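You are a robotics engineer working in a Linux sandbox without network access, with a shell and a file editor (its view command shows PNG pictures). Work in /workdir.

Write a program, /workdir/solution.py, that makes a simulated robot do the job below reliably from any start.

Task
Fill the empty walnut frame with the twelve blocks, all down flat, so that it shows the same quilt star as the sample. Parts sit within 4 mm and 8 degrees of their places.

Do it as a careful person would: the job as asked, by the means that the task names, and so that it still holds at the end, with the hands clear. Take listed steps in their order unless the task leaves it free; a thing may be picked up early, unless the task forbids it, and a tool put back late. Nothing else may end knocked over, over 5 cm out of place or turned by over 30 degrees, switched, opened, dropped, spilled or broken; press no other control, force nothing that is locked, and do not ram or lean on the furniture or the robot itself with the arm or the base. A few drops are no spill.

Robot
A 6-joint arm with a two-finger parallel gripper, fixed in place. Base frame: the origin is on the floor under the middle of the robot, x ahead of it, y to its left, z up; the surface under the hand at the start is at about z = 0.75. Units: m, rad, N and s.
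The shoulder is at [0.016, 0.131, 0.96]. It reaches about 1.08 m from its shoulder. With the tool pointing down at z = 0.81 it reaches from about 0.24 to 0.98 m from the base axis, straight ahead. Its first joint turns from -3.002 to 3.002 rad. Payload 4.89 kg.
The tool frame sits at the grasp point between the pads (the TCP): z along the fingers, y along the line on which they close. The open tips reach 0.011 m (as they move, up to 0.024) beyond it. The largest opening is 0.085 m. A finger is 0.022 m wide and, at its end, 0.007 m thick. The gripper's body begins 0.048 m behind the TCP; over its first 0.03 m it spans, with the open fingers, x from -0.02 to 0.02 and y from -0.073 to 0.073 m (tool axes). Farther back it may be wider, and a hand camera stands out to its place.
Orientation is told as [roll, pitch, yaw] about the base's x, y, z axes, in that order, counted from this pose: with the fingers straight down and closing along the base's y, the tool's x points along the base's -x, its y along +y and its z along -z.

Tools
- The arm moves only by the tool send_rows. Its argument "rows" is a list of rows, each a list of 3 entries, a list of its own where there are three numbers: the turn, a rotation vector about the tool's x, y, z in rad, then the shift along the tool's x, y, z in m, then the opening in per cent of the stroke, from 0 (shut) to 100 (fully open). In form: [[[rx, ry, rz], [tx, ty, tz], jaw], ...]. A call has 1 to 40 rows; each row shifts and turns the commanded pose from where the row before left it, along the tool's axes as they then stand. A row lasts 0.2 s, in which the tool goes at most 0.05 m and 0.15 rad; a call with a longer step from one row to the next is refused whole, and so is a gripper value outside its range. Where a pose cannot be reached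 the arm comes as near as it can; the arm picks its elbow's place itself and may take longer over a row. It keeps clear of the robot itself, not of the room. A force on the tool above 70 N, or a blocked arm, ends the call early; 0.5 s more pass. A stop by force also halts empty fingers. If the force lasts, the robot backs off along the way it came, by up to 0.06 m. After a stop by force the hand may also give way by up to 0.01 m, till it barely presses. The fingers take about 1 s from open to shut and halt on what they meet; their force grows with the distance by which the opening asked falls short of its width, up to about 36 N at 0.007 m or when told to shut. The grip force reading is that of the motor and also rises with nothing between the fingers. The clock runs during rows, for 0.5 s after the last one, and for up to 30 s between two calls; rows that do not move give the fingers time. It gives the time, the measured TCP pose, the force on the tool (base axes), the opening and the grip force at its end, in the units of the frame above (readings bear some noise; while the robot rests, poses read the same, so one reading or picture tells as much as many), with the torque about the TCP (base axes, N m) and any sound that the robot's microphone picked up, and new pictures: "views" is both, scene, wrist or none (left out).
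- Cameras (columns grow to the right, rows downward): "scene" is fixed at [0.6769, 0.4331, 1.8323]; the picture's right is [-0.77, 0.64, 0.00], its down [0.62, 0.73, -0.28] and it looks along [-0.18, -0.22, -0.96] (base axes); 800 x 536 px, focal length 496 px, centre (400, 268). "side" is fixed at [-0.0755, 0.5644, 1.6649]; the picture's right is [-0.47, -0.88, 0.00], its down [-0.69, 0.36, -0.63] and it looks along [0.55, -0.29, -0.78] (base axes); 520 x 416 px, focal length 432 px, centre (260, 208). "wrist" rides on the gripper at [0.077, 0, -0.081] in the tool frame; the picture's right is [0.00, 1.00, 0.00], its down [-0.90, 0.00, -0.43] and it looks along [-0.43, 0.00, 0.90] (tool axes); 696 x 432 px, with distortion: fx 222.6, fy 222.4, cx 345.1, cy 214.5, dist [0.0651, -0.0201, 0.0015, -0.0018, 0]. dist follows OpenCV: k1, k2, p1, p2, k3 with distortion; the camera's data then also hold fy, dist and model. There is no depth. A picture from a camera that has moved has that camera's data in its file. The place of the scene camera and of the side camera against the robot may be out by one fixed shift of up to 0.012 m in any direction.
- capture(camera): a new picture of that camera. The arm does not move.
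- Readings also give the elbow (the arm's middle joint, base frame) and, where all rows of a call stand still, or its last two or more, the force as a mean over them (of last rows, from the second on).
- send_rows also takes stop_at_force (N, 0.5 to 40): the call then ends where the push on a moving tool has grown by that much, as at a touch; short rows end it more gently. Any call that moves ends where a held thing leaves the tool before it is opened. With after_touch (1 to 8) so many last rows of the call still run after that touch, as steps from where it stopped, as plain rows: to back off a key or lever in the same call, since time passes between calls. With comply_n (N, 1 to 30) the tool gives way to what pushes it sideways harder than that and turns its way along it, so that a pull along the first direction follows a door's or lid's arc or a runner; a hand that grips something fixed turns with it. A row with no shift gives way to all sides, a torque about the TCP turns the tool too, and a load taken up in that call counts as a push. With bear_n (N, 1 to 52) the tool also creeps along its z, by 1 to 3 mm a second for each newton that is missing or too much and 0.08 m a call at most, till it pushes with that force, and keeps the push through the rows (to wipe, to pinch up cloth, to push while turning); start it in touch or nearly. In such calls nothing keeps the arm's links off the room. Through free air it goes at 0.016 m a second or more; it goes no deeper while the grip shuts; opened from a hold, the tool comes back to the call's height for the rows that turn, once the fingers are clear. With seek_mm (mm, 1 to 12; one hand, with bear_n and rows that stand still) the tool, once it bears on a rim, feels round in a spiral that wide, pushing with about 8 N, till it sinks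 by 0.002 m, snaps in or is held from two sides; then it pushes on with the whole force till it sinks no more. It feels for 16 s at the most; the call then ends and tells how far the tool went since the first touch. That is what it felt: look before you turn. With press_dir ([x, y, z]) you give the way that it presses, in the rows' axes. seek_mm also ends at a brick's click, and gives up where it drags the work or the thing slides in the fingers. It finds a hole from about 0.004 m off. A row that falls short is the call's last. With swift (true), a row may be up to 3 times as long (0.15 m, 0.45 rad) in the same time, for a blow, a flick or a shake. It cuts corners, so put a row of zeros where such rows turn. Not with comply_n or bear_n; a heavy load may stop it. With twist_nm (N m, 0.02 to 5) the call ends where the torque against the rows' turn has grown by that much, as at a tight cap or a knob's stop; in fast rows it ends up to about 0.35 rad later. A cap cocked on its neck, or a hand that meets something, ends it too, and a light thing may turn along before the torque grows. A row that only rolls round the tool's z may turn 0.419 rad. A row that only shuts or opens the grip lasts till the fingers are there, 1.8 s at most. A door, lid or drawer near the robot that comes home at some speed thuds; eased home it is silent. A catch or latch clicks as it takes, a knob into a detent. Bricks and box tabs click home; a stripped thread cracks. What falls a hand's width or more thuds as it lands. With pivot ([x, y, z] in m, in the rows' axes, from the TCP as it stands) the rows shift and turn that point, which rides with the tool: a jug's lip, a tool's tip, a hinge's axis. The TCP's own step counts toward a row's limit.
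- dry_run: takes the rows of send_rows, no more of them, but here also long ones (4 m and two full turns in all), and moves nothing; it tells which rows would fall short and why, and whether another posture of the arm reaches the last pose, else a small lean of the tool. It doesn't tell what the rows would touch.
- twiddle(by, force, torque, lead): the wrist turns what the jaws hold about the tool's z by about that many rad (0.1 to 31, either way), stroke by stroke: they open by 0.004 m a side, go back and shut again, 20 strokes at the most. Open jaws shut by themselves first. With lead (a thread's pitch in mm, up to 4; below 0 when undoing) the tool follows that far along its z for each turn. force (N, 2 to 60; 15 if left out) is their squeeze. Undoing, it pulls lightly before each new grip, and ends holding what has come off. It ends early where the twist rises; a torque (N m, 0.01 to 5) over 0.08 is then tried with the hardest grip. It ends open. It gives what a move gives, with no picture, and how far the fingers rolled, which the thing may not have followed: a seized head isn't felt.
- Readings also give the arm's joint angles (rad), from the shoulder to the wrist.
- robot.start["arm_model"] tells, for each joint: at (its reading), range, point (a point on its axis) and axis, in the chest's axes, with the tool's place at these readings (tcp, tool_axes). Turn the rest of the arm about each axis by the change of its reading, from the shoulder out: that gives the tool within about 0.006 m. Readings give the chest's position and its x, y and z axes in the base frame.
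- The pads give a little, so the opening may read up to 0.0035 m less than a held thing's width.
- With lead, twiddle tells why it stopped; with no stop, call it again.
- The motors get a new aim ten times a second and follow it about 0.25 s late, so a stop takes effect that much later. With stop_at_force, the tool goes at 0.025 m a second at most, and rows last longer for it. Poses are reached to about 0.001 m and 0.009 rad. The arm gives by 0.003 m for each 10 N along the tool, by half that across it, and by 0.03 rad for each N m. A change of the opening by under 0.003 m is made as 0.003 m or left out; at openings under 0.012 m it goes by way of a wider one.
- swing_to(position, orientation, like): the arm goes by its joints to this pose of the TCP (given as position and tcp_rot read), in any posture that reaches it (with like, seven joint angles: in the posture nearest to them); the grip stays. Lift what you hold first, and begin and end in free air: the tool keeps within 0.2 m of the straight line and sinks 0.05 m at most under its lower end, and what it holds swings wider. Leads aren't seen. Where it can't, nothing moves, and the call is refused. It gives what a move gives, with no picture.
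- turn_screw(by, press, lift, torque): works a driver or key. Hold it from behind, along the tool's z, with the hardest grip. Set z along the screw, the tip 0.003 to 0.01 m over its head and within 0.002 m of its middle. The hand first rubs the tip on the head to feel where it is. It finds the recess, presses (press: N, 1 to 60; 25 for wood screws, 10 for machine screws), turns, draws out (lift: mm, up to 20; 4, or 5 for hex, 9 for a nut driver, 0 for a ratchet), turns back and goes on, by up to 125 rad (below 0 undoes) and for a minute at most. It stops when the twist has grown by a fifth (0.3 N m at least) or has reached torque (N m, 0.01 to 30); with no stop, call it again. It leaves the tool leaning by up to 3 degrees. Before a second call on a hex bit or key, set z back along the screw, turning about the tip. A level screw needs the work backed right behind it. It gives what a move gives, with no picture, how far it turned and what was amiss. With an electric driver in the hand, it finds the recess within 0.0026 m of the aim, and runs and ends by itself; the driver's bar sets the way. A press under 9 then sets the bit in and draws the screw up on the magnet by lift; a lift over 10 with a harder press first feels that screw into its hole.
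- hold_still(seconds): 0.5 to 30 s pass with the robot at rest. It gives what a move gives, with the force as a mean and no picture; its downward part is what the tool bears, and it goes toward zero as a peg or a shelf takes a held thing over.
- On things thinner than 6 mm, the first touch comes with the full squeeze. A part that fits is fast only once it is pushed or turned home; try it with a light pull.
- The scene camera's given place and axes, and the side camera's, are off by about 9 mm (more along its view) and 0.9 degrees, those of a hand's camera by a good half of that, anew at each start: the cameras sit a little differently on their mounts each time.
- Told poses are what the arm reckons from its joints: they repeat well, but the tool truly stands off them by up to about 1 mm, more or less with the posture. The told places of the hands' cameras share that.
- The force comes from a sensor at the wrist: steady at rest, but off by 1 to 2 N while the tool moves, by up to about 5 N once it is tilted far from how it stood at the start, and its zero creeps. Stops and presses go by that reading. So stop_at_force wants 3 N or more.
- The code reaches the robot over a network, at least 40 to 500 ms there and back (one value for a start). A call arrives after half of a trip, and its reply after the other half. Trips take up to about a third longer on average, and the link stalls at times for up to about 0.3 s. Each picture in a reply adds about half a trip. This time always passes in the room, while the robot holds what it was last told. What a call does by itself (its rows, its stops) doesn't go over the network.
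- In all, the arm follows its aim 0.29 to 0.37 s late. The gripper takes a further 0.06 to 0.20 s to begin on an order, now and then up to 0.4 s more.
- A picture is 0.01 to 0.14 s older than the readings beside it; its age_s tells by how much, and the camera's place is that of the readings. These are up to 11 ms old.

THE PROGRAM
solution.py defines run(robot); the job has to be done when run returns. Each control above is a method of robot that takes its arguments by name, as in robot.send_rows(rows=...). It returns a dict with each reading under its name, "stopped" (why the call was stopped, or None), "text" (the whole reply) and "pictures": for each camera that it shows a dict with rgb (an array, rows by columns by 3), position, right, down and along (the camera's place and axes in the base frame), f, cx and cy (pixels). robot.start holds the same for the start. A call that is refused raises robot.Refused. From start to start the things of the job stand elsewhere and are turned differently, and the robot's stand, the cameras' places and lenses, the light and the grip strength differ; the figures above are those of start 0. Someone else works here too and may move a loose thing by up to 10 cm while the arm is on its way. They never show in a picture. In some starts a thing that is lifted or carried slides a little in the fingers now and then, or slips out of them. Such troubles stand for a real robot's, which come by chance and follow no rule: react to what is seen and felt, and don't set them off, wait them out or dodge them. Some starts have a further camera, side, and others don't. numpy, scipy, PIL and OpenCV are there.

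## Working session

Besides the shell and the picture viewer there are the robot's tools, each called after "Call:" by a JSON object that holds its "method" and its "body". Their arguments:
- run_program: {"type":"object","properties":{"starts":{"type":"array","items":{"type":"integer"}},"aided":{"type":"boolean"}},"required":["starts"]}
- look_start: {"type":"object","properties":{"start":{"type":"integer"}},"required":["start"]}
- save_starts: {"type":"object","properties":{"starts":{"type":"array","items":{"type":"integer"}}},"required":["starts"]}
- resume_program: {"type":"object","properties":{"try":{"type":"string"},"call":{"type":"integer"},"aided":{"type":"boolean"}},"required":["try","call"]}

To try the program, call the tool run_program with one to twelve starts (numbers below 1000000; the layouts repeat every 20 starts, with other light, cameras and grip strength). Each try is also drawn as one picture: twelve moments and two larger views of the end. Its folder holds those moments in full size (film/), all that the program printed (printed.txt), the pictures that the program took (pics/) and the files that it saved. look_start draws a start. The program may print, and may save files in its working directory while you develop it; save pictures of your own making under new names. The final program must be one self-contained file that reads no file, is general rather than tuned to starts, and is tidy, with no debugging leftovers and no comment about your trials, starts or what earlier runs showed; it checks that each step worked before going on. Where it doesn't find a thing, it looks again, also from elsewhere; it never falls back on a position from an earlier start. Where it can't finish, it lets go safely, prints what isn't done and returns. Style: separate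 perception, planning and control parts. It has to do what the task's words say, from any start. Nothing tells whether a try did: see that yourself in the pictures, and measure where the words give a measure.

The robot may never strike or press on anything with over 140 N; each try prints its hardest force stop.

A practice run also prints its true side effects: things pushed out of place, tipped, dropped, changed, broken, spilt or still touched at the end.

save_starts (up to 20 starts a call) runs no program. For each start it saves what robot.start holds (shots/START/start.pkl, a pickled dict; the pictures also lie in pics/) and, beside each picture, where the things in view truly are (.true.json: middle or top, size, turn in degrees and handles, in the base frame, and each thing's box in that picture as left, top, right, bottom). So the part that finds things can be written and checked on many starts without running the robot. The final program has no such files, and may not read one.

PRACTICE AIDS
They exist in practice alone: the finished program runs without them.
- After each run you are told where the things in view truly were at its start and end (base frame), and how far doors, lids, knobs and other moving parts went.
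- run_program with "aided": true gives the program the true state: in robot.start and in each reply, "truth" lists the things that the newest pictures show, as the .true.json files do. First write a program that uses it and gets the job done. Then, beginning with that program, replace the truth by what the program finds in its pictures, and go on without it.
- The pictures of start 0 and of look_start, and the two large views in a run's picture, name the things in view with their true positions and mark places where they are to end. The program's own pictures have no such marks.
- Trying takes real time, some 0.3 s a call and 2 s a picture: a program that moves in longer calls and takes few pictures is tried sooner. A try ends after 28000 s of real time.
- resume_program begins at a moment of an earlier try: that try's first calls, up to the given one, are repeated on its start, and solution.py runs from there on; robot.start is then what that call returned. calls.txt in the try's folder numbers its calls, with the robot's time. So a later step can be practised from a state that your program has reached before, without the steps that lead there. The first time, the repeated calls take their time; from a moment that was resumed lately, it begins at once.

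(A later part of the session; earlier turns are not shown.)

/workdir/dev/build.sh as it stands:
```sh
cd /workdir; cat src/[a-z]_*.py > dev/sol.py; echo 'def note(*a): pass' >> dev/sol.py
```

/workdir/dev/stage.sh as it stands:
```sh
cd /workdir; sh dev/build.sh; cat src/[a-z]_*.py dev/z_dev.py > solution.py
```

```bash
cd /workdir && cat src/g_plan.py src/h_arm.py
```

```text
# ======================================================================================
# Planning
# ======================================================================================

CAMERA = np.array([0.077, 0.0, -0.081])
WIDE, NARROW = 0.048, 0.041
LOOK_BACK = 0.07
DETOUR = 1.5
BITES = ((0.0115, 0.8, 0.0), (0.017, 0.45, 0.01), (0.007, 0.9, 0.8))  # depth, least squareness to the face, cost
CARRY_Z = TABLE_Z + FLOOR_HEIGHT + 3 * BLOCK_HALF[2] + 0.007
SQUARE_TURNS = Rotation.create_group("O").as_matrix()


class Reach:
    """What the arm can reach, from the joint axes that it reports."""
    TWIST_LIMIT = 2.85

    def __init__(self, start):
        model, chest = start["arm_model"], np.array(start["chest axes"])
        point, axis = np.array(model["point"]), np.array(model["axis"])
        wrist = point[6] + axis[6] * ((point[5] - point[6]) @ axis[6])
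        upper, fore, self.knuckle = (np.linalg.norm(np.cross(a - b, axis[1]))
                                     for a, b in ((point[1], point[3]), (point[3], point[4]), (point[4], wrist)))
        self.span = upper + fore
        self.base = start["chest position"] + point[0] @ chest
        self.offset = (wrist - point[0]) @ axis[1]
        self.tool = np.linalg.norm(model["tcp"] - wrist)

    def posture(self, position, axes):
        """The first and the last joint's angles, and by how much the arm could still stretch."""
        wrist = position - self.tool * axes[:, 2] - self.base
        heading = np.arctan2(wrist[1], wrist[0]) - np.arcsin(min(self.offset / np.hypot(*wrist[:2]), 1))
        across = np.array([-np.sin(heading), np.cos(heading), 0])
        ahead = unit(np.cross(axes[:, 2], across))
        slack = self.span - np.linalg.norm(wrist - self.knuckle * ahead - self.offset * across)
        return heading, np.arctan2(ahead @ axes[:, 1], -ahead @ axes[:, 0]), slack

    def pose(self, position, axes):
        """That tool pose, with its yaw wound the way the wrist has to turn."""
        roll, pitch, yaw = Rotation.from_matrix(axes @ TOOL_DOWN).as_euler("xyz")
        heading, twist, _ = self.posture(position, axes)
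        return Pose(position, heading - twist + wrap(yaw - heading + twist), pitch, roll)

    def holding(self, held, target):
        """The tool pose that puts a held block at a target."""
        axes = target.axes @ held.axes.T
        return self.pose(target.centre - axes @ held.centre, axes)

    def strain(self, pose):
        """0 for an easy pose, rising towards the limits and infinite beyond them."""
        heading, twist, slack = self.posture(pose.position, pose.axes)
        twist = abs(heading - pose.yaw + wrap(twist - heading + pose.yaw))
        if slack < 0.007 or twist > self.TWIST_LIMIT:
            return np.inf
        return 15 * max(0.025 - slack, 0) + max(twist - 2.6, 0)

    def bearing(self, point):
        return np.arctan2(*(point - self.base)[1::-1])

    def looking(self, target, distance, yaw=0.0, lean=0.0):
        """A pose that shows a point clear of the fingers, leaning outwards as far as it has to."""
        outward = turn(2, self.bearing(target))
        for extra in np.arange(0, 0.9, 0.1):
            axes = outward @ turn(1, -extra) @ outward.T @ turn(2, yaw) @ turn(1, -lean) @ TOOL_DOWN
            pose = self.pose(target - axes @ (distance * unit(np.array([-0.2, 0, 1])) + CAMERA), axes)
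            if self.strain(pose) < 0.1:
                break
        return pose


@dataclass
class Scene:
    """What is known of the table.

    `ground` spans the part of it that is in use, `balked` holds the tool poses at which
    the hand met something, and `to_look_at` the places where a block was lost sight of.
    """
    frame: Box = None
    sample: list = field(default_factory=list)
    star: dict = field(default_factory=dict)
    loose: list = field(default_factory=list)
    filled: set = field(default_factory=set)
    relief: Relief = field(default_factory=Relief)
    ground: list = field(default_factory=list)
    balked: list = field(default_factory=list)
    to_look_at: list = field(default_factory=list)

    def seated_blocks(self, frame=None):
        return [seated(frame or self.frame, cell, self.star[cell]) for cell in self.filled]

    def obstacles(self, but=None):
        boxes = [self.frame, *self.seated_blocks(), *self.loose]
        boxes += [replace(box, half=box.half + 0.008) for box in self.sample]
        return [box for box in boxes if box is not None and box is not but]

    def missing(self, colour):
        """How many blocks of a colour are neither in the frame nor known to lie about."""
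        wanted = sum(design[0] == colour for cell, design in self.star.items() if cell not in self.filled)
        return wanted - sum(block.colour == colour for block in self.loose)

    def add_block(self, block):
        """Note a block that has been found, which may be sitting in a cell of its design."""
        for cell in set(CELLS) - self.filled:
            place = seated(self.frame, cell, self.star[cell]).twin_like(block)
            if (place.colour == block.colour and np.abs(place.centre - block.centre).max() < 0.0025
                    and np.sum(place.axes * block.axes) > 2.99):
                self.filled.add(cell)
                return
        self.loose.append(block)

    def forget(self, block):
        """Drop what is known of a block and have its place looked at."""
        self.loose.remove(block)
        self.to_look_at.append(block.centre)

    def empty_neighbours(self, cell):
        return [other for other in CELLS
                if other not in self.filled and np.abs(np.subtract(cell, other)).sum() == 1]

    def open_cells(self, colour):
        """Empty cells for a colour, but none that would leave no room for a finger by a corner."""
        return [cell for cell, design in self.star.items() if design[0] == colour and cell not in self.filled
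                and not any(is_corner(other) and len(self.empty_neighbours(other)) == 1
                            for other in self.empty_neighbours(cell))]


def is_corner(cell):
    return abs(cell[0]) == abs(cell[1])


@lru_cache
def hand_points(opening, spacing):
    """Points on the gripper, its camera and the wrist, in the tool frame; dense on the pads."""
    boxes = hand_boxes(opening) + [Box(CAMERA + [0.006, 0, -0.016], np.eye(3), np.full(3, 0.024)),
                                   Box(np.array([0, 0, -0.23]), np.eye(3), np.array([0.045, 0.045, 0.075]))]
    return np.concatenate([box.skin(spacing * (1 if i < 2 else 2 if i < 6 else 4)) for i, box in enumerate(boxes)])


def clearance(points, boxes):
    """The least distance of points from the table and from the boxes, up to 0.02."""
    gap = min(points[:, 2].min() - TABLE_Z, 0.02)
    for box in boxes:
        near = points[np.abs(points - box.centre).max(1) < np.linalg.norm(box.half) + 0.02]
        if len(near):
            gap = min(gap, box.distance(near).min())
    return gap


def hand_cost(scene, reach, poses, opening, obstacles):
    """What speaks against the hand being at these poses; infinite if it can't be."""
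    strain = max(reach.strain(pose) for pose in poses)
    if strain == np.inf:
        return np.inf
    points = np.concatenate([pose.position + hand_points(opening, 0.005) @ pose.axes.T for pose in poses])
    gap = clearance(points, obstacles)
    if gap < 0.0005:
        return np.inf
    return strain + np.interp(gap, [0.0005, 0.002, 0.005], [1.2, 0.18, 0]) + 0.2 * np.sqrt(scene.relief.doubt(points).sum())


def plan_looks(scene, reach, place, swings, yaw):
    """Poses that show a place from sides swung round it, beginning at the end nearer to a yaw."""
    def cost(option):
        return 8 * option[0] + hand_cost(scene, reach, [option[1].shifted(-0.015 * UP)], WIDE, scene.obstacles())

    poses = []
    for swing in swings:
        options = [(distance - 0.2 * lean, reach.looking(place, distance, reach.bearing(place) + swing, lean))
                   for distance, lean in product((0.19, 0.23, 0.27, 0.33), (0.3, 0.0))]
        poses.append(min(options, key=cost)[1])
    return poses[::-1] if yaw > poses[1].yaw else poses


# ---- taking a block and putting it down ----------------------------------------------

@dataclass
class Grasp:
    block: Block
    held: Block
    pose: Pose
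    opening: float
    cost: float

    @property
    def shows_block(self):
        """Whether one look from just above this grasp is enough to measure the block."""
        eye = self.pose.backed(LOOK_BACK).position + self.pose.axes @ CAMERA
        return self.block.lies_flat and unit(eye - self.block.centre)[2] > 0.75


@dataclass
class Placing:
    """Where a held block is to go: into a cell, or without one onto a free spot of the table."""
    cell: tuple
    target: Block
    cost: float


def grasps(reach, block):
    """Ways to take a block by two opposite sides: shallow enough for the frame, deep, or by a pinch."""
    for index, sign, lean in product((0, 1), (1, -1), np.radians(np.arange(-60, 61, 10))):
        across = sign * block.axes[:, index]
        if abs(across[2]) > 0.65:
            continue
        down = unit(across * across[2] - UP)
        axes = np.column_stack([np.cross(across, down), across, down]) @ turn(1, lean)
        for face, (bite, least_facing, cost) in product((1 - index, 2), BITES):
            facing = -block.axes[:, face] @ axes[:, 2]
            normal, facing = block.axes[:, face] * np.sign(facing), abs(facing)
            if facing < least_facing:
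                continue
            aim = block.centre + (BLOCK_HALF[face] - bite / 2) * normal
            depth = (bite / 2 - PAD_HALF_WIDTH * abs(normal @ axes[:, 0])) / facing - finger_reach(2 * BLOCK_HALF[0])
            pose = reach.pose(aim + depth * axes[:, 2], axes)
            for opening, extra in ((WIDE, 0.0), (NARROW, 0.1)):
                yield Grasp(block, in_hand(block, pose), pose, opening, cost + extra + 1.5 * abs(lean))


def grasp_cost(scene, reach, grasp):
    """What speaks against a grasp where the block lies, such as a like one that was balked."""
    cost = hand_cost(scene, reach, [grasp.pose.backed(distance) for distance in (0, 0.02, 0.045, LOOK_BACK)],
                     grasp.opening, scene.obstacles(but=grasp.block))
    for pose in scene.balked:
        if np.linalg.norm(pose.position - grasp.pose.position) < 0.03:
            alike = np.sum(pose.axes * grasp.pose.axes, axis=0)
            same_sides, same_approach = abs(alike[1]) > 0.8, alike[2] > 0.97
            cost += 0.3 * same_sides + 0.3 * same_approach + 0.4 * (same_sides and same_approach)
    return cost


def lifting_way(scene, reach, grasp):
    """The direction in which to lift: straight up, or towards the robot from under something."""
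    def cost(slant):
        way = UP + slant * back
        poses = [grasp.pose.shifted(rise * way) for rise in (0.012, 0.024, 0.036)]
        load = np.concatenate([carried(grasp.held, pose).skin(0.006) for pose in poses])
        others = scene.obstacles(but=grasp.block)
        return (0.4 * slant + min(hand_cost(scene, reach, poses, NARROW, others), 5) + (clearance(load, others) < 0)
                + 0.2 * np.sqrt(scene.relief.doubt(load).sum()))

    back = unit((reach.base - grasp.pose.position) * [1, 1, 0])
    return unit(UP + min((0, 0.4, 0.8, 1.4), key=cost) * back)


def hovering(target):
    return target.shifted(max(CARRY_Z - target.centre[2], 0) * UP)


def cell_placing(scene, reach, held, cells):
    """The best cell for a held block, with the fingers across the channel, or None."""
    options = []
    for cell in cells:
        for target in seated(scene.frame, cell, scene.star[cell]).lookalikes():
            if target.axes[2, 2] * held.axes[2, 2] > -0.75:
                continue
            poses = [reach.holding(held, place) for place in (target, hovering(target))]
            front, across = (scene.frame.axes.T @ poses[0].axes)[:2, :2].T
            if not is_corner(cell) and np.abs(across).argmax() != np.abs(cell).argmax():
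                continue
            cost = hand_cost(scene, reach, poses, NARROW, scene.obstacles()) + 0.1 * (front @ cell > 0)
            options.append(Placing(cell, target, cost))
    return min((option for option in options if option.cost < np.inf), key=lambda option: option.cost, default=None)


def free_spots(scene, reach):
    """Bare places among those where blocks and frame have lain, the roomiest first."""
    hull = cv2.convexHull(np.array(scene.ground, np.float32)[:, :2] * 1000)
    x, y = (np.arange(low, high, 0.015) for low, high in zip(hull.min((0, 1)) / 1000, hull.max((0, 1)) / 1000))
    spots = np.array([spot for spot in lattice(x, y, [TABLE_Z + BLOCK_HALF[2]])
                      if cv2.pointPolygonTest(hull, tuple(spot[:2] * 1000), False) >= 0])
    room = np.min([box.distance(spots) for box in scene.obstacles()], axis=0)
    around = spots[:, None] + lattice(*[np.linspace(-0.028, 0.028, 7)] * 2, [0.0])
    cost = 30 * np.maximum(0.06 - room, 0) + 40 * scene.relief.doubt(around).mean(1)
    cost += 2 * scene.frame.distance(spots) + 10 * np.maximum(np.linalg.norm(spots - reach.base, axis=1) - 0.8, 0)
    for box in scene.sample:
        cost += 10 * np.maximum(0.15 - box.distance(spots), 0)
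    for pose in scene.balked:
        cost += np.linalg.norm(spots - pose.position, axis=1) < 0.06
    return [spots[i] for i in np.argsort(cost) if room[i] > 0.028]


def table_placing(scene, reach, held, spots, yaw):
    """The best way to lay a held block on one of the spots with the wrist near a yaw, or None.

    It is laid on the slant, so that the wrist can take it again from all four sides.
    """
    rests = [axes for axes in SQUARE_TURNS if axes[2] @ held.axes[2] < -0.45]
    for spot in spots[:20:4]:
        options, slant = [], turn(2, reach.posture(spot, TOOL_DOWN)[0] + QUARTER / 2)
        for axes in rests:
            centre = np.r_[spot[:2], TABLE_Z + np.abs(axes[2]) @ BLOCK_HALF]
            target = replace(held, centre=centre, axes=slant @ axes, studied=False)
            poses = [reach.holding(held, place) for place in (target, hovering(target))]
            cost = hand_cost(scene, reach, poses + [poses[0].backed(LOOK_BACK)], WIDE, scene.obstacles())
            cost += DETOUR * (1 if target.lies_flat else 3) + 0.05 * abs(poses[0].yaw - yaw)
            options.append(Placing(None, target, cost))
        best = min(options, key=lambda option: option.cost)
        if best.cost < np.inf:
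            return best
    return None


def turn_of(scene, block):
    """How late a block's turn is: first those that lie askew, then the corners; None if not yet."""
    cells = scene.open_cells(block.colour)
    if not block.lies_flat:
        return -6 - 20 * (block.centre[2] - TABLE_Z)
    if cells:
        return scene.frame.distance(block.centre) - 0.6 * any(map(is_corner, cells))
    in_the_way = any(scene.open_cells(other.colour) and other.distance(block.centre) < 0.04 for other in scene.loose)
    return 3 if in_the_way else None


def plan_transfer(scene, reach):
    """The easiest next (grasp, placing), or None.

    A block that can't go straight into a cell is first laid down where it is easy to take.
    """
    turns = [(turn_of(scene, block), block) for block in scene.loose]
    candidates = [(late + grasp.cost, grasp) for late, block in turns if late is not None
                  for grasp in grasps(reach, block)]
    spots, best, least = free_spots(scene, reach), None, np.inf
    for cost, grasp in sorted(candidates, key=lambda candidate: candidate[0]):
        if cost < least:
            cost += grasp_cost(scene, reach, grasp)
        if cost >= least:
            continue
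        block = grasp.block
        rest = replace(scene, loose=[other for other in scene.loose if other is not block])
        placing = cell_placing(rest, reach, grasp.held, scene.open_cells(block.colour) if block.lies_flat else [])
        if (placing is None or placing.cost > DETOUR) and cost + DETOUR < least:
            placing = table_placing(rest, reach, grasp.held, spots, grasp.pose.yaw) or placing
        if placing is not None:
            cost += placing.cost + 0.03 * abs(reach.holding(grasp.held, placing.target).yaw - grasp.pose.yaw)
            if cost < least:
                best, least = (grasp, placing), cost
    return best


def seating_shifts(scene, cell, tool):
    """Where a block enters its cell and where it ends, both from the cell's middle.

    It enters towards an empty neighbour and ends drawn away from it, leaving that one more room.
    """
    ways = [scene.frame.axes[:, :2] @ np.subtract(other, cell) for other in scene.empty_neighbours(cell)]
    if len(ways) == 2 and not is_corner(cell):
    entry = sum((0.003 * way for way in ways if abs(way @ tool.axes[:, 1]) < 0.5), np.zeros(3))
    return entry, -(0.001 if is_corner(cell) else 0.0015) * sum(ways, np.zeros(3))


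# ---- paths ---------------------------------------------------------------------------

def plan_path(scene, reach, start, goal, held):
    """Poses that lead to the goal as low as is safe, so that a block that slips falls little."""
    load = [] if held is None else [held.skin(0.017)]
    shape = np.concatenate([hand_points(WIDE, 0.008), *load])
    obstacles = scene.obstacles()

    def raised(pose, rise):
        for share in np.linspace(0, 1, 6):
            lifted = pose.shifted(rise * unit(UP + share * unit((reach.base - pose.position) * [1, 1, 0])))
            if reach.strain(lifted) < np.inf:
                break
        return lifted

    def path_for(rise, first, last):
        a, b = raised(start, rise), raised(goal, rise)
        early, late = a.towards(b, first).position, a.towards(b, last).position
        return [a, replace(a, position=early), replace(b, position=late), b, goal]

    def cost_of(path):
        steps = [step for a, b in zip([start] + path, path) for step in a.steps_to(b, 0.025, 0.25)]
        beyond = sum(reach.strain(step) == np.inf for step in steps)
        points = np.concatenate([step.position + shape @ step.axes.T for step in steps])
        doubt = scene.relief.doubt(points).sum() / len(shape)
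        return 5 * beyond + 1000 * max(0.004 - clearance(points, obstacles), 0) + doubt

    best, least = None, np.inf
    for rise, (first, last) in product((0, 0.02, 0.05, 0.09, 0.14, 0.2), ((0, 1), (0.6, 1), (0, 0.4))):
        cost = 3 * rise + 0.04 * (last - first < 1)
        if cost < least:
            path = path_for(rise, first, last)
            cost += cost_of(path)
            if cost < least:
                best, least = path, cost
    return best


# ======================================================================================
# Control
# ======================================================================================

class Trouble(Exception):
    """A step has not worked."""


class Arm:
    """Moves the tool by rows that are reckoned from its measured pose."""
    STROKE, SQUEEZE, TOUCH = 0.085, 0.021, 4.0
    TURN_SLACK = np.radians(0.45)
    STILL = (np.zeros(3), np.zeros(3))

    def __init__(self, robot):
        self.robot, self.reading = robot, robot.start
        self.opening = min(self.width, self.STROKE)
        self.mount = np.zeros(6)

    @property
    def pose(self):
        roll, pitch, yaw = self.reading["tcp_rot"]
        wound = self.reading["joint angles"][0] - self.reading["joint angles"][-1]
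        return Pose(np.array(self.reading["position"]), wound + wrap(yaw - wound), pitch, roll)

    @property
    def width(self):
        return self.reading["gripper_width"]

    @property
    def holds_block(self):
        return self.opening == self.SQUEEZE and abs(self.width - 2 * BLOCK_HALF[0]) < 0.003

    def send(self, steps, **options):
        """Run (turn, shift) steps; False if they were stopped."""
        rows = [[spin.tolist(), shift.tolist(), 100 * self.opening / self.STROKE] for spin, shift in steps]
        for first in range(0, len(rows), 40):
            try:
                self.reading = self.robot.send_rows(rows=rows[first:first + 40], **options)
            except self.robot.Refused as refusal:
                raise Trouble(f"a move was refused: {refusal}") from refusal
            if self.reading["stopped"]:
                return False
        return True

    def look(self):
        self.send([self.STILL], views="wrist")
        return View(self.reading["pictures"]["wrist"], self.pose, self.width, self.mount)

    def grip(self, opening):
        self.opening = opening
        self.send([self.STILL])

    def follow(self, path, pace=0.035):
        """Go through poses in free air, pausing at each; False unless it got to the last."""
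        steps, here = [], self.pose
        for goal in path:
            if np.abs(goal.vector - here.vector).max() > 1e-6:
                poses = [here, *here.steps_to(goal, pace, 0.13)]
                steps += [a.offset_to(b) for a, b in zip(poses, poses[1:])] + [self.STILL]
            here = goal
        went = self.send(steps)
        spin, shift = self.pose.offset_to(path[-1])
        return went and np.linalg.norm(shift) < 0.012 and np.linalg.norm(spin) < 0.06

    def align(self, goal, slack):
        """Close a small gap to a pose until it is within the slack along the tool's axes."""
        for gain in (1.0, 0.8, 0.8, 0.6, 0.6):
            spin, shift = self.pose.offset_to(goal)
            spin = spin * (np.abs(spin) > self.TURN_SLACK)
            if not spin.any() and (np.abs(shift) < slack).all():
                break
            count = int(max(np.linalg.norm(shift) / 0.01, np.linalg.norm(spin) / 0.1)) + 1
            went = self.send([(gain * spin / count, gain * shift / count)] * count)
            if not went or np.linalg.norm(self.reading["force"]) > 3 * self.TOUCH:
                return False
        return True

    def feel(self, shift, pace):
        """Go straight by a shift; False if something is touched on the way."""
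        count = int(np.linalg.norm(shift) / pace) + 1
        return self.send([(np.zeros(3), shift @ self.pose.axes / count)] * count, stop_at_force=self.TOUCH)
```

```bash
cd /workdir && cat src/i_job.py; sh dev/stage.sh; cat dev/summ.py
```

```text
# ======================================================================================
# The job
# ======================================================================================

class Job:
    MOST_STEPS = 90
    SURVEY = ((0.11, -0.3, -1.5), (-0.04, -0.24, 0.0), (-0.04, 0.22, 0.0), (0.09, 0.2, 1.5))
    SEARCH_OFFSETS = ((0, 0), (0.05, -0.3), (0, 0.25), (-0.08, -0.15), (0.1, -0.15), (0.1, 0.15), (-0.1, 0.1),
                      (0, -0.45), (0.15, 0), (0, 0.01), (0.1, -0.35), (-0.05, 0.3))

    def __init__(self, robot):
        self.start = robot.start
        self.arm, self.reach, self.scene = Arm(robot), Reach(robot.start), Scene()
        self.held = None
        self.search_offsets = list(self.SEARCH_OFFSETS)

    # ---- moving and looking ----

    def check_hold(self):
        if self.held is not None and not self.arm.holds_block:
            raise Trouble(f"a {self.held.colour} block has slipped from the fingers")

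    def travel(self, goal):
        for _ in range(2):
            arrived = self.arm.follow(plan_path(self.scene, self.reach, self.arm.pose, goal, self.held))
            self.check_hold()
            if arrived:
                return
            if self.arm.reading["stopped"]:
                self.arm.follow([self.arm.pose.shifted(0.06 * UP)], 0.02)
                break
        self.scene.balked.append(goal.backed(-LOOK_BACK))
        raise Trouble("the arm has not got where it was sent")

    def look_from(self, pose):
        self.travel(pose)
        return self.arm.look()

    def look_at(self, target, distance, yaw=0.0, lean=0.0):
        return self.look_from(self.reach.looking(target, distance, yaw, lean))

    # ---- getting to know the table ----

    def hiders(self, frame):
        load = [] if self.held is None else [carried(self.held, self.arm.pose)]
        return [*self.scene.seated_blocks(frame), *self.scene.loose, *load]

    def track_frame(self, view):
        """Follow the frame in a view, however far it has been moved; False if it isn't seen."""
        last = self.scene.frame
        frame, agreement = fit_frame(view, last, self.hiders)
        if agreement < 0.6:
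            spotted = spot_frame(view)[1]
            if spotted is not None:
                yaw = last.yaw + wrap(spotted.yaw - last.yaw, QUARTER)
                frame, agreement = fit_frame(view, frame_box(*spotted.centre[:2], yaw), self.hiders)
        note("track", round(agreement, 2), (frame.centre[:2] * 1e3).round(1), round(np.degrees(frame.yaw), 2))
        if agreement >= 0.6:
            self.scene.frame = frame
        return agreement >= 0.6

    def views_for_frame(self, guesses):
        """Views of the guessed places and then of the whole table, for as long as they are asked for."""
        for place in [*guesses, *lattice([0.6, 0.8], [0.3, 0.0, 0.6, -0.3], [TABLE_Z])]:
            yield self.look_at(place, 0.32)
        raise Trouble("the frame is not to be seen")

    def find_frame(self):
        next(filter(self.track_frame, self.views_for_frame([self.scene.frame.centre])))

    def calibrate_camera(self):
        """Find the frame and, from views around it, how the hand's camera really sits."""
        def take(view):
            sighting = sight_frame(view)
            if sighting:
                self.scene.frame = sighting[0]
                views.append(view)
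                sightings.append(sighting)
            return sighting

        spotted = [spot_frame(View(picture)) for name, picture in self.start["pictures"].items() if name != "wrist"]
        guesses = [frame.centre for match, frame in sorted(spotted, key=lambda spot: -spot[0]) if match > 0.2]
        for extra in (0.0, 0.01, 0.025, 0.04):
            views, sightings = [], []
            next(filter(take, self.views_for_frame(guesses)))
            self.scene.relief.add(views, [self.scene.frame])
            for aside, distance, yaw in ((0, 0.19, 1.5), (0.055, 0.165, 0), (-0.055, 0.165, 0), (0, 0.19, -1.5)):
                take(self.look_at(self.scene.frame.centre + [0, aside, 0], distance + extra, yaw + 5 * extra))
            if len(views) >= 4:
                mount, frame, agreement = calibrate(views, sightings)
                note("cal", len(views), round(agreement, 2))
                if agreement > 0.6:
                    self.arm.mount, self.scene.frame = mount, frame
                    return views
            guesses = [self.scene.frame.centre]
        raise Trouble("the views of the frame do not agree")

    def study_sample(self, views):
        """Look at the sample from several sides until its star can be read."""
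        near, looks = spot_sample(views, self.scene.frame), []
        for swing in (-0.6, 0.0, -1.1, 0.5, -0.3, 1.0, -0.8, 0.2):
            looks.insert(0, self.look_at(near, 0.29, self.reach.bearing(near) + swing, 0.45))
            near = spot_sample(looks, self.scene.frame)
            reading = read_sample(looks[:2], near) if len(looks) > 1 else None
            if reading:
                self.scene.sample, self.scene.star = sample_boxes(reading[0]), reading[1]
                return looks
        raise Trouble("the sample can't be read")

    def note_flat_blocks(self, views):
        """Add the missing blocks that lie flat in these views."""
        scene = self.scene
        for colour in COLOURS:
            if scene.missing(colour) > 0:
                found = find_flat_blocks(views, colour, scene.frame.centre, scene.obstacles())
                scene.loose += found[:scene.missing(colour)]

    def prepare(self):
        scene = self.scene
        self.arm.grip(WIDE)
        views = self.calibrate_camera()
        views += [self.look_at(scene.frame.centre + [x, y, 0], 0.33, yaw) for x, y, yaw in self.SURVEY]
        views += self.study_sample(views)
        self.note_flat_blocks(views)
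        scene.ground += [*scene.frame.corners(), *(block.centre for block in scene.loose)]
        scene.relief.add(views, [scene.frame, *scene.loose])

    def recheck_seated(self, views):
        """Take a block that has been pushed along the channel for a loose one."""
        scene = self.scene
        for cell in [cell for cell in scene.filled if scene.empty_neighbours(cell)]:
            ways = np.subtract(scene.empty_neighbours(cell), cell) @ scene.frame.axes[:, :2].T
            place = seated(scene.frame, cell, scene.star[cell])
            block = fit_flat_block(views, place.colour, place.centre)
            note("recheck", cell, ((block.centre - place.centre) * 1e3).round(1), is_sure(views, block))
            if max(ways @ (block.centre - place.centre)) > 0.003 and is_sure(views, block):
                scene.filled.remove(cell)
                scene.loose.append(replace(block, studied=True))

    def look_around(self, place):
        """Look at a place from three sides, or six, and note the missing blocks there, however they lie."""
        scene, views = self.scene, []
        for swings in ((-1.4, 0.0, 1.4), (-2.3, 0.7, 2.3)):
            views += [self.look_from(pose) for pose in plan_looks(scene, self.reach, place, swings, self.arm.pose.yaw)]
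            if scene.frame.distance(place) < 0.1 and len(views) == 3:
                if not any(map(self.track_frame, views)):
                    self.find_frame()
                self.recheck_seated(views)
            for colour in COLOURS:
                while scene.missing(colour) > 0:
                    block = find_block_near(views, colour, place, [*scene.loose, *scene.seated_blocks()], scene.sample)
                    note("around", place.round(3), colour, block and (block.centre.round(4), block.axes[2].round(2)))
                    if block is None:
                        break
                    scene.add_block(block)
            self.note_flat_blocks(views)
            if not any(map(scene.missing, COLOURS)):
                return

    def search(self):
        """Nothing can be done with what is known, so look afresh at the table."""
        scene = self.scene
        if not any(map(scene.missing, COLOURS)):
            scene.forget(scene.loose[0])
        else:
            scene.to_look_at.append(scene.frame.centre + [*self.search_offsets[0], 0])
        self.search_offsets.pop(0)

    # ---- one block ----

    def confirm(self, grasp):
        """Go to just above a grasp and fit it to the block as it lies now; None if that needs a look around."""
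        block = grasp.block
        if grasp.shows_block or block.studied:
            self.arm.grip(grasp.opening)
            self.travel(grasp.pose.backed(LOOK_BACK))
        if grasp.shows_block:
            view = self.arm.look()
            seen = fit_flat_block([view], block.colour, block.centre).twin_like(block)
            if is_sure([view], seen):
                block.centre, block.axes = seen.centre, seen.axes
                return replace(grasp, pose=self.reach.holding(grasp.held, block))
            note("unsure", block.colour, block.studied, block_evidence(view, seen).round(2))
        if block.studied:
            return grasp
        self.scene.forget(block)
        return None

    def pick_up(self, grasp):
        """Go down by touch, take the block and lift it."""
        arm, scene, block = self.arm, self.scene, grasp.block
        above, near = grasp.pose.backed(LOOK_BACK), grasp.pose.backed(0.025)
        way = lifting_way(scene, self.reach, grasp)
        if way[2] < 0.99: note("way", way.round(2))
        if (arm.align(above, 0.003) and arm.feel(near.position - arm.pose.position, 0.005)
                and arm.align(near, 0.0009) and arm.feel(grasp.pose.position - near.position, 0.003)):
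            arm.grip(arm.SQUEEZE)
        if not arm.holds_block:
            note("missed", arm.width, arm.reading["stopped"], (arm.pose.offset_to(grasp.pose)[1] * 1e3).round(1))
            scene.balked.append(grasp.pose)
            scene.forget(block)
            arm.grip(grasp.opening)
            arm.follow([above], 0.02)
            raise Trouble(f"the fingers have not got hold of a {block.colour} block")
        scene.loose.remove(block)
        self.held = replace(grasp.held, centre=in_hand(block, arm.pose).centre * [1, 0, 1])
        self.lift(way, max(CARRY_Z - block.centre[2], 0.02))

    def lift(self, way, rise):
        """Raise the held block by touch, drawing it out towards the robot if something is over it."""
        arm = self.arm
        height = arm.pose.position[2] + rise
        arm.follow([arm.pose.shifted(0.004 * UP)])
        for _ in range(3):
            self.check_hold()
            if arm.feel(way * (height - arm.pose.position[2]) / way[2], 0.005):
                break
            self.check_hold()
            note("lift touched", arm.reading["force"])
            arm.follow([arm.pose.shifted(-0.003 * way)])
            arm.feel(0.015 * unit((self.reach.base - arm.pose.position) * [1, 1, 0]), 0.005)
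        self.check_hold()

    def sits_firmly(self, view):
        """Measure how the block sits between the fingers; False if it isn't much as it was taken."""
        block, slid = fit_held_block(view, carried(self.held, view.tool))
        note("held", None if block is None else ((in_hand(block, view.tool).centre - self.held.centre) * 1e3).round(1), slid)
        if block is not None:
            self.held = in_hand(block, view.tool)
        return block is not None and not slid

    def let_go(self):
        self.arm.grip(WIDE)
        self.held = None
        self.arm.follow([self.arm.pose.backed(LOOK_BACK)], 0.02)

    def lower_into(self, cell, target, nudge):
        """Lower the held block into its cell by touch; True once it stands on the floor."""
        arm = self.arm
        entry, final = seating_shifts(self.scene, cell, arm.pose)

        def pose(shift, height):
            return self.reach.holding(self.held, target.shifted(shift + height * UP))

        def sink(height):
            return arm.feel((pose(entry, height).position - arm.pose.position) * UP, 0.002)

        entry = entry + nudge * arm.pose.axes[:, 1]
        rim = FRAME_HEIGHT - FLOOR_HEIGHT
        for above, below, slack in ((CARRY_Z - target.centre[2], rim + 0.003, (0.0007, 0.0009, 0.002)),
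                                    (rim + 0.003, 0.003, (0.0009, 0.0004, 0.001))):
            # A brush with the edge of the cell stops the arm once, but lets the block past.
            if not (arm.align(pose(entry, above), slack) and (sink(below) or (arm.holds_block and sink(below)))):
                note("balked at", (arm.pose.offset_to(pose(entry, 0))[1] * 1e3).round(1), arm.reading["torque"])
                return False
        note("in", (arm.pose.offset_to(pose(entry, 0))[1] * 1e3).round(1), arm.reading["force"])
        arm.feel(pose(final, 0.003).position - arm.pose.position, 0.002)
        touched = not arm.feel(-0.007 * UP, 0.0012)
        note("floor", touched, (arm.pose.offset_to(pose(final, 0))[1] * 1e3).round(1), arm.reading["force"])
        return touched and arm.holds_block and abs(arm.pose.position[2] - pose(final, 0).position[2]) < 0.0025

    def check_cell(self, cell):
        """Count a cell as filled if it shows its design, or else have it looked at."""
        scene = self.scene
        view = self.arm.look()
        self.track_frame(view)
        note("placed", True, round(cell_agreement([view], scene.frame, scene.star)[cell], 2))
        if cell_agreement([view], scene.frame, scene.star)[cell] > 0.5:
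            scene.filled.add(cell)
        else:
            scene.to_look_at.append(seated(scene.frame, cell, scene.star[cell]).centre)

    def insert(self, cell):
        """Set the held block into its cell; it stays in the hand if it won't go in."""
        arm, scene, nudges = self.arm, self.scene, [0, 0.0009, -0.0009, 0]
        for _ in range(7):
            placing = cell_placing(scene, self.reach, self.held, [cell])
            if not nudges:
                scene.to_look_at.append(seated(scene.frame, cell, scene.star[cell]).centre)
            if placing is None or not nudges:
                return
            view = self.look_from(self.reach.holding(self.held, hovering(placing.target)))
            self.check_hold()
            if not self.sits_firmly(view):
                return
            if not self.track_frame(view):
                self.find_frame()
                continue
            target = seated(scene.frame, cell, scene.star[cell]).twin_like(placing.target)
            note("frame", ((target.centre - placing.target.centre) * 1e3).round(1))
            if np.linalg.norm(target.centre - placing.target.centre) > 0.008:
                continue
            if self.lower_into(cell, target, nudges.pop(0)):
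                self.let_go()
                return self.check_cell(cell)
            self.check_hold()
            arm.follow([arm.pose.shifted((CARRY_Z - carried(self.held, arm.pose).centre[2]) * UP)], 0.02)
            self.check_hold()

    def lay_down(self):
        """Lay the held block on a free spot of the table."""
        arm, scene = self.arm, self.scene
        placing = table_placing(scene, self.reach, self.held, free_spots(scene, self.reach), arm.pose.yaw)
        if placing is None:
            raise Trouble("there is no free spot to lay a block down")
        hover, down = (self.reach.holding(self.held, place) for place in (hovering(placing.target), placing.target))
        self.travel(hover)
        touched = not arm.feel(down.position - hover.position - 0.012 * UP, 0.0025)
        self.check_hold()
        note("laid", touched, placing.target.centre.round(3), placing.target.lies_flat, ((arm.pose.position - down.position) * 1e3).round(1))
        if not touched or arm.pose.position[2] > down.position[2] + 0.012:
            scene.balked.append(down)
            arm.follow([hover], 0.02)
            raise Trouble("the spot for laying a block down is not free")
        self.let_go()
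        scene.loose.append(placing.target)

    # ---- the whole ----

    def transfer(self, grasp, placing):
        grasp = self.confirm(grasp)
        if grasp is not None and grasp_cost(self.scene, self.reach, grasp) < np.inf:
            self.pick_up(grasp)
            if placing.cell is not None:
                self.insert(placing.cell)

    def verify(self):
        """Look the star over; cells that don't show their design count as empty again."""
        scene = self.scene
        self.find_frame()
        views = [self.look_at(scene.frame.centre, 0.22, yaw) for yaw in (0.8, -0.8)]
        agreement = cell_agreement(views, scene.frame, scene.star)
        note("final", np.round(list(agreement.values()), 2))
        scene.filled = {cell for cell in CELLS if agreement[cell] > 0.4}
        if len(scene.filled) < len(CELLS):
            scene.to_look_at.append(scene.frame.centre)
        return len(scene.filled) == len(CELLS)

    def step(self):
        """Do the next thing that is due; False when there is nothing more to do."""
        scene = self.scene
        if self.held is not None and self.arm.holds_block:
            self.lay_down()
        elif self.held is not None:
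            scene.to_look_at.append(self.arm.pose.position)
            self.let_go()
        elif scene.to_look_at:
            self.look_around(np.r_[scene.to_look_at.pop()[:2], TABLE_Z + FRAME_HEIGHT])
        elif len(scene.filled) == len(CELLS):
            return not self.verify()
        elif (transfer := plan_transfer(scene, self.reach)) is not None:
            grasp, placing = transfer
            note("plan", grasp.block.colour, grasp.block.centre.round(3), placing.cell, np.round([grasp.pose.yaw, np.arccos(min(-grasp.pose.axes[2, 2], 1)), grasp.opening, placing.cost], 2))
            self.transfer(*transfer)
        elif self.search_offsets:
            self.search()
        else:
            return False
        return True

    def fill(self):
        for _ in range(self.MOST_STEPS):
            try:
                if not self.step():
                    return
            except Trouble as trouble:
                note("trouble", trouble)
                print(f"Trying again, as {trouble}.")

    def withdraw(self):
        """Set down what is still held and take the hand clear."""
        if self.held is not None:
            self.arm.feel((TABLE_Z - self.arm.pose.position[2]) * UP, 0.003)
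            self.let_go()
        self.arm.follow([self.arm.pose.shifted(max(TABLE_Z + 0.15 - self.arm.pose.position[2], 0.01) * UP)])


def run(robot):
    job = Job(robot)
    try:
        job.prepare()
        note("prepared", [b.colour[0] for b in job.scene.loose], job.arm.mount.round(4))
        job.fill()
        job.withdraw()
    except Trouble as trouble:
        print(f"Stopped, as {trouble}.")
    left = len(CELLS) - len(job.scene.filled)
    print(f"Not done: {left} of the twelve blocks are not in the frame." if left else "Done: the frame shows the star.")
import sys,glob,pickle,numpy as np,re,os
for d in sorted(sum([glob.glob(f'/workdir/runs/{a}*') for a in sys.argv[1:]],[])):
    if not os.path.exists(d+'/notes.txt'): continue
    N=open(d+'/notes.txt').read().splitlines()
    print('==',os.path.basename(d),N[-1])
    for n in N:
        w=n.split()
        k=w[1] if len(w)>1 and n[0]=='[' else 'tb'
        if k=='track' and float(w[2])>0.75: continue
        if k=='held' and n.endswith('False') and 'None' not in n and max(abs(float(x)) for x in re.findall(r'-?\d+\.\d*',n))<2: continue
        if k=='frame' and max(abs(float(x)) for x in re.findall(r'-?\d+\.\d*',n))<1.2: continue
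        if k=='recheck' and max(abs(float(x)) for x in re.findall(r'-?\d+\.\d*',n.split(')')[1]))<1.6: continue
        if k=='around' and 'None' not in n: continue
        if k=='trouble' and 'slipped' in n and 'DROP' in ''.join(N): continue
        if k=='laid' and w[2]=='True' and 'True [' in n[20:] and max(abs(float(x)) for x in re.findall(r'-?\d+\.\d*',n.split('[')[-1]))<3: continue
        if k=='in' or k=='cpu': continue
        if k=='floor' and w[2]=='True' and max(abs(float(x)) for x in re.findall(r'-?\d+\.\d*',n.split(']')[1]))<2.1: continue
        if k=='placed' and w[2]=='True' and float(w[3])>0.8: continue
        if k=='plan' and 'None' not in n and abs(float(re.findall(r'-?\d+\.\d*',n.split('[')[-1])[1]))<0.01: continue
        if k=='prepared' and n.count("'")==24: continue
        if k=='final' and min(float(x) for x in re.findall(r'-?\d+\.\d*|nan',n))>0.8: print('  final ok'); continue
        print('  ',n[:220])
```

Call:
{"method": "run_program", "body": {"starts": [41,46,47,48,49,50]}}

```text
start 41: the program ran to its end; ended at 634 s after 320 calls; force stops 0; side effects: none; picture: runs/010_start41/film.png
truly, at the start (base frame, m): walnut frame middle [0.634, 0.295, 0.76], turned -87.0 degrees; corner block middle [0.557, 0.429, 0.761], turned 29.0 degrees; star point block middle [0.634, 0.136, 0.761], turned -12.0 degrees; star point block middle [0.604, 0.067, 0.761], turned 56.0 degrees; corner block middle [0.502, 0.364, 0.761], turned -20.0 degrees; star point block middle [0.76, -0.036, 0.761], turned -107.0 degrees; star point block middle [0.628, -0.046, 0.761], turned 15.0 degrees; corner block middle [0.553, 0.003, 0.761], turned 96.0 degrees; star point block middle [0.669, 0.037, 0.761], turned 51.0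 degrees; star point block middle [0.494, 0.437, 0.761], turned 93.0 degrees; corner block middle [0.656, 0.545, 0.761], turned 176.0 degrees; star point block middle [0.676, 0.466, 0.761], turned -38.0 degrees; star point block middle [0.52, 0.167, 0.761], turned 44.0 degrees; gift tag middle [0.782, 0.055, 0.751], turned -90.0 degrees; plain card middle [0.8, 0.18, 0.75], turned -90.0 degrees; badge back middle [0.77, 0.29, 0.753], turned -90.0 degrees
truly, at the end (base frame, m): walnut frame middle [0.634, 0.295, 0.76], turned -87.0 degrees; corner block middle [0.584, 0.24, 0.773], turned 3.0 degrees; star point block middle [0.583, 0.275, 0.773], turned 93.0 degrees; star point block middle [0.688, 0.279, 0.773], turned 3.0 degrees; corner block middle [0.685, 0.35, 0.773], turned 2.0 degrees; star point block middle [0.616, 0.346, 0.773], turned 2.0 degrees; star point block middle [0.62, 0.241, 0.773], turned -87.0 degrees; corner block middle [0.579, 0.345, 0.773], turned 92.0 degrees; star point block middle [0.686, 0.316, 0.773], turned -88.0 degrees; star point block middle [0.651, 0.348, 0.773], turned 92.0 degrees; corner block middle [0.69, 0.244, 0.773], turned -177.0 degrees; star point block middle [0.655, 0.243, 0.773], turned -177.0 degrees; star point block middle [0.581, 0.31, 0.773], turned -177.0 degrees; badge back middle [0.77, 0.29, 0.753], turned -90.0 degrees; badge front middle [0.77, 0.37, 0.754], turned -90.0 degrees; plain card middle [0.8, 0.18, 0.75], turned -90.0 degrees
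truly, parts that move: roller embosser folder turns from 0 (shut) to 110 (open) degrees: -0 at the start, -0 to -0 on the way, -0 at the end; roller embosser plate slides from 0 (shut) to 250 (open) mm: 0 at the start, 0 to 0 on the way, 0 at the end
Trying again, as the fingers have not got hold of a teal block.
Done: the frame shows the star.

start 46: the program ran to its end; ended at 591 s after 266 calls; force stops 0; side effects: none; picture: runs/010_start46/film.png
truly, at the start (base frame, m): walnut frame middle [0.601, 0.375, 0.76], turned 0.0 degrees; corner block middle [0.784, 0.287, 0.762], turned 169.0 degrees; star point block middle [0.546, 0.598, 0.761], turned -101.0 degrees; star point block middle [0.662, 0.005, 0.761], turned 157.0 degrees; corner block middle [0.638, 0.524, 0.761], turned -136.0 degrees; star point block middle [0.742, 0.347, 0.761], turned -98.0 degrees; star point block middle [0.746, 0.015, 0.761], turned 77.0 degrees; corner block middle [0.729, 0.193, 0.761], turned -167.0 degrees; star point block middle [0.604, 0.192, 0.761], turned -174.0 degrees; star point block middle [0.557, 0.697, 0.761], turned 38.0 degrees; corner block middle [0.739, 0.5, 0.761], turned -56.0 degrees; star point block middle [0.73, 0.674, 0.761], turned 162.0 degrees; star point block middle [0.617, 0.122, 0.761], turned -115.0 degrees
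truly, at the end (base frame, m): walnut frame middle [0.601, 0.375, 0.76], turned 0.0 degrees; corner block middle [0.654, 0.428, 0.773], turned 90.0 degrees; star point block middle [0.62, 0.322, 0.773], turned 180.0 degrees; star point block middle [0.549, 0.392, 0.773], turned 180.0 degrees; corner block middle [0.549, 0.428, 0.773], turned 180.0 degrees; star point block middle [0.584, 0.427, 0.773], turned 0.0 degrees; star point block middle [0.653, 0.356, 0.773], turned 0.0 degrees; corner block middle [0.654, 0.322, 0.773], turned 180.0 degrees; star point block middle [0.55, 0.356, 0.773], turned 90.0 degrees; star point block middle [0.619, 0.427, 0.773], turned 90.0 degrees; corner block middle [0.548, 0.322, 0.773], turned -90.0 degrees; star point block middle [0.653, 0.391, 0.773], turned -90.0 degrees; star point block middle [0.584, 0.322, 0.773], turned -90.0 degrees; badge back middle [0.82, 0.39, 0.753], turned -90.0 degrees; badge front middle [0.82, 0.47, 0.754], turned -90.0 degrees; plain card middle [0.85, 0.293, 0.75], turned -78.0 degrees
truly, parts that move: roller embosser folder turns from 0 (shut) to 110 (open) degrees: -0 at the start, -0 to -0 on the way, -0 at the end; roller embosser plate slides from 0 (shut) to 250 (open) mm: 0 at the start, 0 to 0 on the way, 0 at the end
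Done: the frame shows the star.

start 47: the program ran to its end; ended at 609 s after 295 calls; force stops 0; side effects: none; picture: runs/010_start47/film.png
truly, at the start (base frame, m): walnut frame middle [0.734, 0.355, 0.76], turned -90.0 degrees; corner block middle [0.716, 0.191, 0.761], turned -118.0 degrees; star point block middle [0.764, 0.553, 0.761], turned -117.0 degrees; star point block middle [0.605, 0.334, 0.761], turned -43.0 degrees; corner block middle [0.618, 0.526, 0.761], turned 168.0 degrees; star point block middle [0.805, -0.056, 0.761], turned -93.0 degrees; star point block middle [0.787, 0.084, 0.761], turned 64.0 degrees; corner block middle [0.645, 0.127, 0.761], turned 84.0 degrees; star point block middle [0.868, 0.034, 0.761], turned -108.0 degrees; star point block middle [0.679, 0.483, 0.761], turned -60.0 degrees; corner block middle [0.582, 0.429, 0.761], turned -18.0 degrees; star point block middle [0.711, 0.615, 0.761], turned -26.0 degrees; star point block middle [0.741, -0.032, 0.761], turned -76.0 degrees
truly, at the end (base frame, m): walnut frame middle [0.734, 0.355, 0.76], turned -90.0 degrees; corner block middle [0.681, 0.408, 0.773], turned -90.0 degrees; star point block middle [0.752, 0.303, 0.773], turned 179.0 degrees; star point block middle [0.681, 0.373, 0.773], turned 180.0 degrees; corner block middle [0.787, 0.301, 0.773], turned 180.0 degrees; star point block middle [0.786, 0.372, 0.773], turned -91.0 degrees; star point block middle [0.753, 0.407, 0.773], turned 89.0 degrees; corner block middle [0.788, 0.407, 0.773], turned 90.0 degrees; star point block middle [0.718, 0.407, 0.773], turned 0.0 degrees; star point block middle [0.715, 0.302, 0.773], turned -90.0 degrees; corner block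 middle [0.681, 0.302, 0.773], turned 0.0 degrees; star point block middle [0.682, 0.337, 0.773], turned 89.0 degrees; star point block middle [0.786, 0.336, 0.773], turned -1.0 degrees; badge back middle [0.87, 0.34, 0.753], turned -90.0 degrees; badge front middle [0.87, 0.42, 0.754], turned -90.0 degrees; badge back middle [0.93, 0.34, 0.753], turned -90.0 degrees
truly, parts that move: roller embosser folder turns from 0 (shut) to 110 (open) degrees: -0 at the start, -0 to -0 on the way, -0 at the end; roller embosser plate slides from 0 (shut) to 250 (open) mm: 0 at the start, 0 to 0 on the way, 0 at the end
Trying again, as the fingers have not got hold of a red block.
Done: the frame shows the star.

start 48: the program ran to its end; ended at 712 s after 310 calls; force stops 0; side effects: none; picture: runs/010_start48/film.png
truly, at the start (base frame, m): walnut frame middle [0.73, 0.38, 0.76], turned -90.0 degrees; corner block middle [0.742, 0.546, 0.761], turned 71.0 degrees; star point block middle [0.64, 0.524, 0.761], turned 36.0 degrees; star point block middle [0.814, 0.086, 0.761], turned -45.0 degrees; corner block middle [0.589, 0.326, 0.761], turned 155.0 degrees; star point block middle [0.621, 0.181, 0.761], turned 132.0 degrees; star point block middle [0.64, -0.026, 0.761], turned -19.0 degrees; corner block middle [0.626, 0.047, 0.761], turned -67.0 degrees; star point block middle [0.685, 0.172, 0.761], turned 60.0 degrees; star point block middle [0.681, 0.619, 0.761], turned 34.0 degrees; corner block middle [0.761, 0.703, 0.761], turned 9.0 degrees; star point block middle [0.61, 0.385, 0.761], turned -8.0 degrees; star point block middle [0.79, 0.226, 0.761], turned -113.0 degrees; thank you stamp middle [0.86, -0.21, 0.783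], turned -90.0 degrees; handmade stamp middle [0.92, -0.21, 0.783], turned -90.0 degrees; roller embosser folder middle [0.95, -0.043, 0.8], turned to -0.0 degrees (shut 0.0, open 110.0)
truly, at the end (base frame, m): walnut frame middle [0.73, 0.379, 0.76], turned -90.0 degrees; corner block middle [0.677, 0.432, 0.773], turned 90.0 degrees; star point block middle [0.712, 0.432, 0.773], turned -1.0 degrees; star point block middle [0.712, 0.326, 0.773], turned -90.0 degrees; corner block middle [0.677, 0.327, 0.773], turned 179.0 degrees; star point block middle [0.783, 0.397, 0.773], turned -90.0 degrees; star point block middle [0.782, 0.36, 0.773], turned -1.0 degrees; corner block middle [0.783, 0.326, 0.773], turned -90.0 degrees; star point block middle [0.677, 0.361, 0.773], turned 90.0 degrees; star point block middle [0.746, 0.431, 0.773], turned 89.0 degrees; corner block middle [0.782, 0.432, 0.773], turned -1.0 degrees; star point block middle [0.748, 0.327, 0.773], turned 179.0 degrees; star point block middle [0.678, 0.398, 0.773], turned 179.0 degrees; badge back middle [0.87, 0.39, 0.753], turned -90.0 degrees; badge front middle [0.87, 0.47, 0.754], turned -90.0 degrees; plain card middle [0.9, 0.28, 0.75], turned -90.0 degrees
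truly, parts that move: roller embosser folder turns from 0 (shut) to 110 (open) degrees: -0 at the start, -0 to -0 on the way, -0 at the end; roller embosser plate slides from 0 (shut) to 250 (open) mm: 0 at the start, 0 to 0 on the way, 0 at the end
Done: the frame shows the star.

start 49: the program ran to its end; ended at 754 s after 323 calls; force stops 0; side effects: none; picture: runs/010_start49/film.png
truly, at the start (base frame, m): walnut frame middle [0.694, 0.343, 0.76], turned 6.0 degrees; corner block middle [0.764, 0.584, 0.761], turned 0.0 degrees; star point block middle [0.759, 0.526, 0.761], turned 83.0 degrees; star point block middle [0.847, 0.214, 0.762], turned -156.0 degrees; corner block middle [0.642, 0.591, 0.761], turned 93.0 degrees; star point block middle [0.704, 0.032, 0.761], turned 27.0 degrees; star point block middle [0.75, 0.204, 0.761], turned -107.0 degrees; corner block middle [0.738, 0.141, 0.761], turned -32.0 degrees; star point block middle [0.631, 0.196, 0.761], turned 134.0 degrees; star point block middle [0.768, 0.469, 0.761], turned -101.0 degrees; corner block middle [0.584, 0.515, 0.761], turned -86.0 degrees; star point block middle [0.669, 0.515, 0.761], turned 60.0 degrees; star point block middle [0.784, 0.031, 0.761], turned 114.0 degrees
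truly, at the end (base frame, m): walnut frame middle [0.692, 0.344, 0.76], turned 7.0 degrees; corner block middle [0.738, 0.403, 0.773], turned 7.0 degrees; star point block middle [0.742, 0.369, 0.773], turned -83.0 degrees; star point block middle [0.745, 0.334, 0.773], turned 7.0 degrees; corner block middle [0.633, 0.391, 0.773], turned 97.0 degrees; star point block middle [0.667, 0.394, 0.773], turned 7.0 degrees; star point block middle [0.681, 0.29, 0.773], turned -83.0 degrees; corner block middle [0.75, 0.298, 0.773], turned 7.0 degrees; star point block middle [0.642, 0.319, 0.773], turned 97.0 degrees; star point block middle [0.703, 0.398, 0.773], turned 97.0 degrees; corner block middle [0.646, 0.285, 0.773], turned -83.0 degrees; star point block middle [0.716, 0.294, 0.773], turned -173.0 degrees; star point block middle [0.638, 0.354, 0.773], turned -173.0 degrees; badge back middle [0.87, 0.34, 0.753], turned -90.0 degrees; badge front middle [0.87, 0.42, 0.754], turned -90.0 degrees; plain card middle [0.9, 0.23, 0.75], turned -90.0 degrees
truly, parts that move: roller embosser folder turns from 0 (shut) to 110 (open) degrees: -0 at the start, -0 to -0 on the way, -0 at the end; roller embosser plate slides from 0 (shut) to 250 (open) mm: 0 at the start, 0 to 0 on the way, 0 at the end
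Trying again, as the fingers have not got hold of a yellow block.
Trying again, as the fingers have not got hold of a red block.
Done: the frame shows the star.

start 50: the program ran to its end; ended at 579 s after 292 calls; force stops 0; side effects: none; picture: runs/010_start50/film.png
truly, at the start (base frame, m): walnut frame middle [0.693, 0.322, 0.76], turned 8.0 degrees; corner block middle [0.612, 0.508, 0.761], turned 69.0 degrees; star point block middle [0.707, 0.479, 0.761], turned -169.0 degrees; star point block middle [0.603, -0.023, 0.761], turned 143.0 degrees; corner block middle [0.661, 0.612, 0.761], turned -91.0 degrees; star point block middle [0.791, 0.032, 0.761], turned -98.0 degrees; star point block middle [0.657, 0.114, 0.761], turned -68.0 degrees; corner block middle [0.798, 0.146, 0.761], turned -85.0 degrees; star point block middle [0.673, 0.183, 0.761], turned -70.0 degrees; star point block middle [0.598, 0.651, 0.761], turned 15.0 degrees; corner block middle [0.799, 0.462, 0.761], turned 48.0 degrees; star point block middle [0.724, 0.625, 0.761], turned 12.0 degrees; star point block middle [0.68, 0.037, 0.761], turned -30.0 degrees
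truly, at the end (base frame, m): walnut frame middle [0.694, 0.321, 0.76], turned 8.0 degrees; corner block middle [0.649, 0.261, 0.773], turned 98.0 degrees; star point block middle [0.644, 0.296, 0.773], turned 98.0 degrees; star point block middle [0.684, 0.267, 0.773], turned -82.0 degrees; corner block middle [0.739, 0.381, 0.773], turned -82.0 degrees; star point block middle [0.743, 0.347, 0.773], turned -82.0 degrees; star point block middle [0.64, 0.33, 0.773], turned -172.0 degrees; corner block middle [0.634, 0.366, 0.773], turned 8.0 degrees; star point block middle [0.72, 0.272, 0.773], turned -172.0 degrees; star point block middle [0.748, 0.311, 0.773], turned 8.0 degrees; corner block middle [0.754, 0.276, 0.773], turned 8.0 degrees; star point block middle [0.669, 0.371, 0.773], turned 8.0 degrees; star point block middle [0.705, 0.376, 0.773], turned 98.0 degrees; badge back middle [0.87, 0.34, 0.753], turned -90.0 degrees; badge front middle [0.87, 0.42, 0.754], turned -90.0 degrees; plain card middle [0.9, 0.23, 0.75], turned -90.0 degrees
truly, parts that move: roller embosser folder turns from 0 (shut) to 110 (open) degrees: -0 at the start, -0 to -0 on the way, -0 at the end; roller embosser plate slides from 0 (shut) to 250 (open) mm: 0 at the start, 0 to 0 on the way, 0 at the end
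Trying again, as a yellow block has slipped from the fingers.
Done: the frame shows the star.
```

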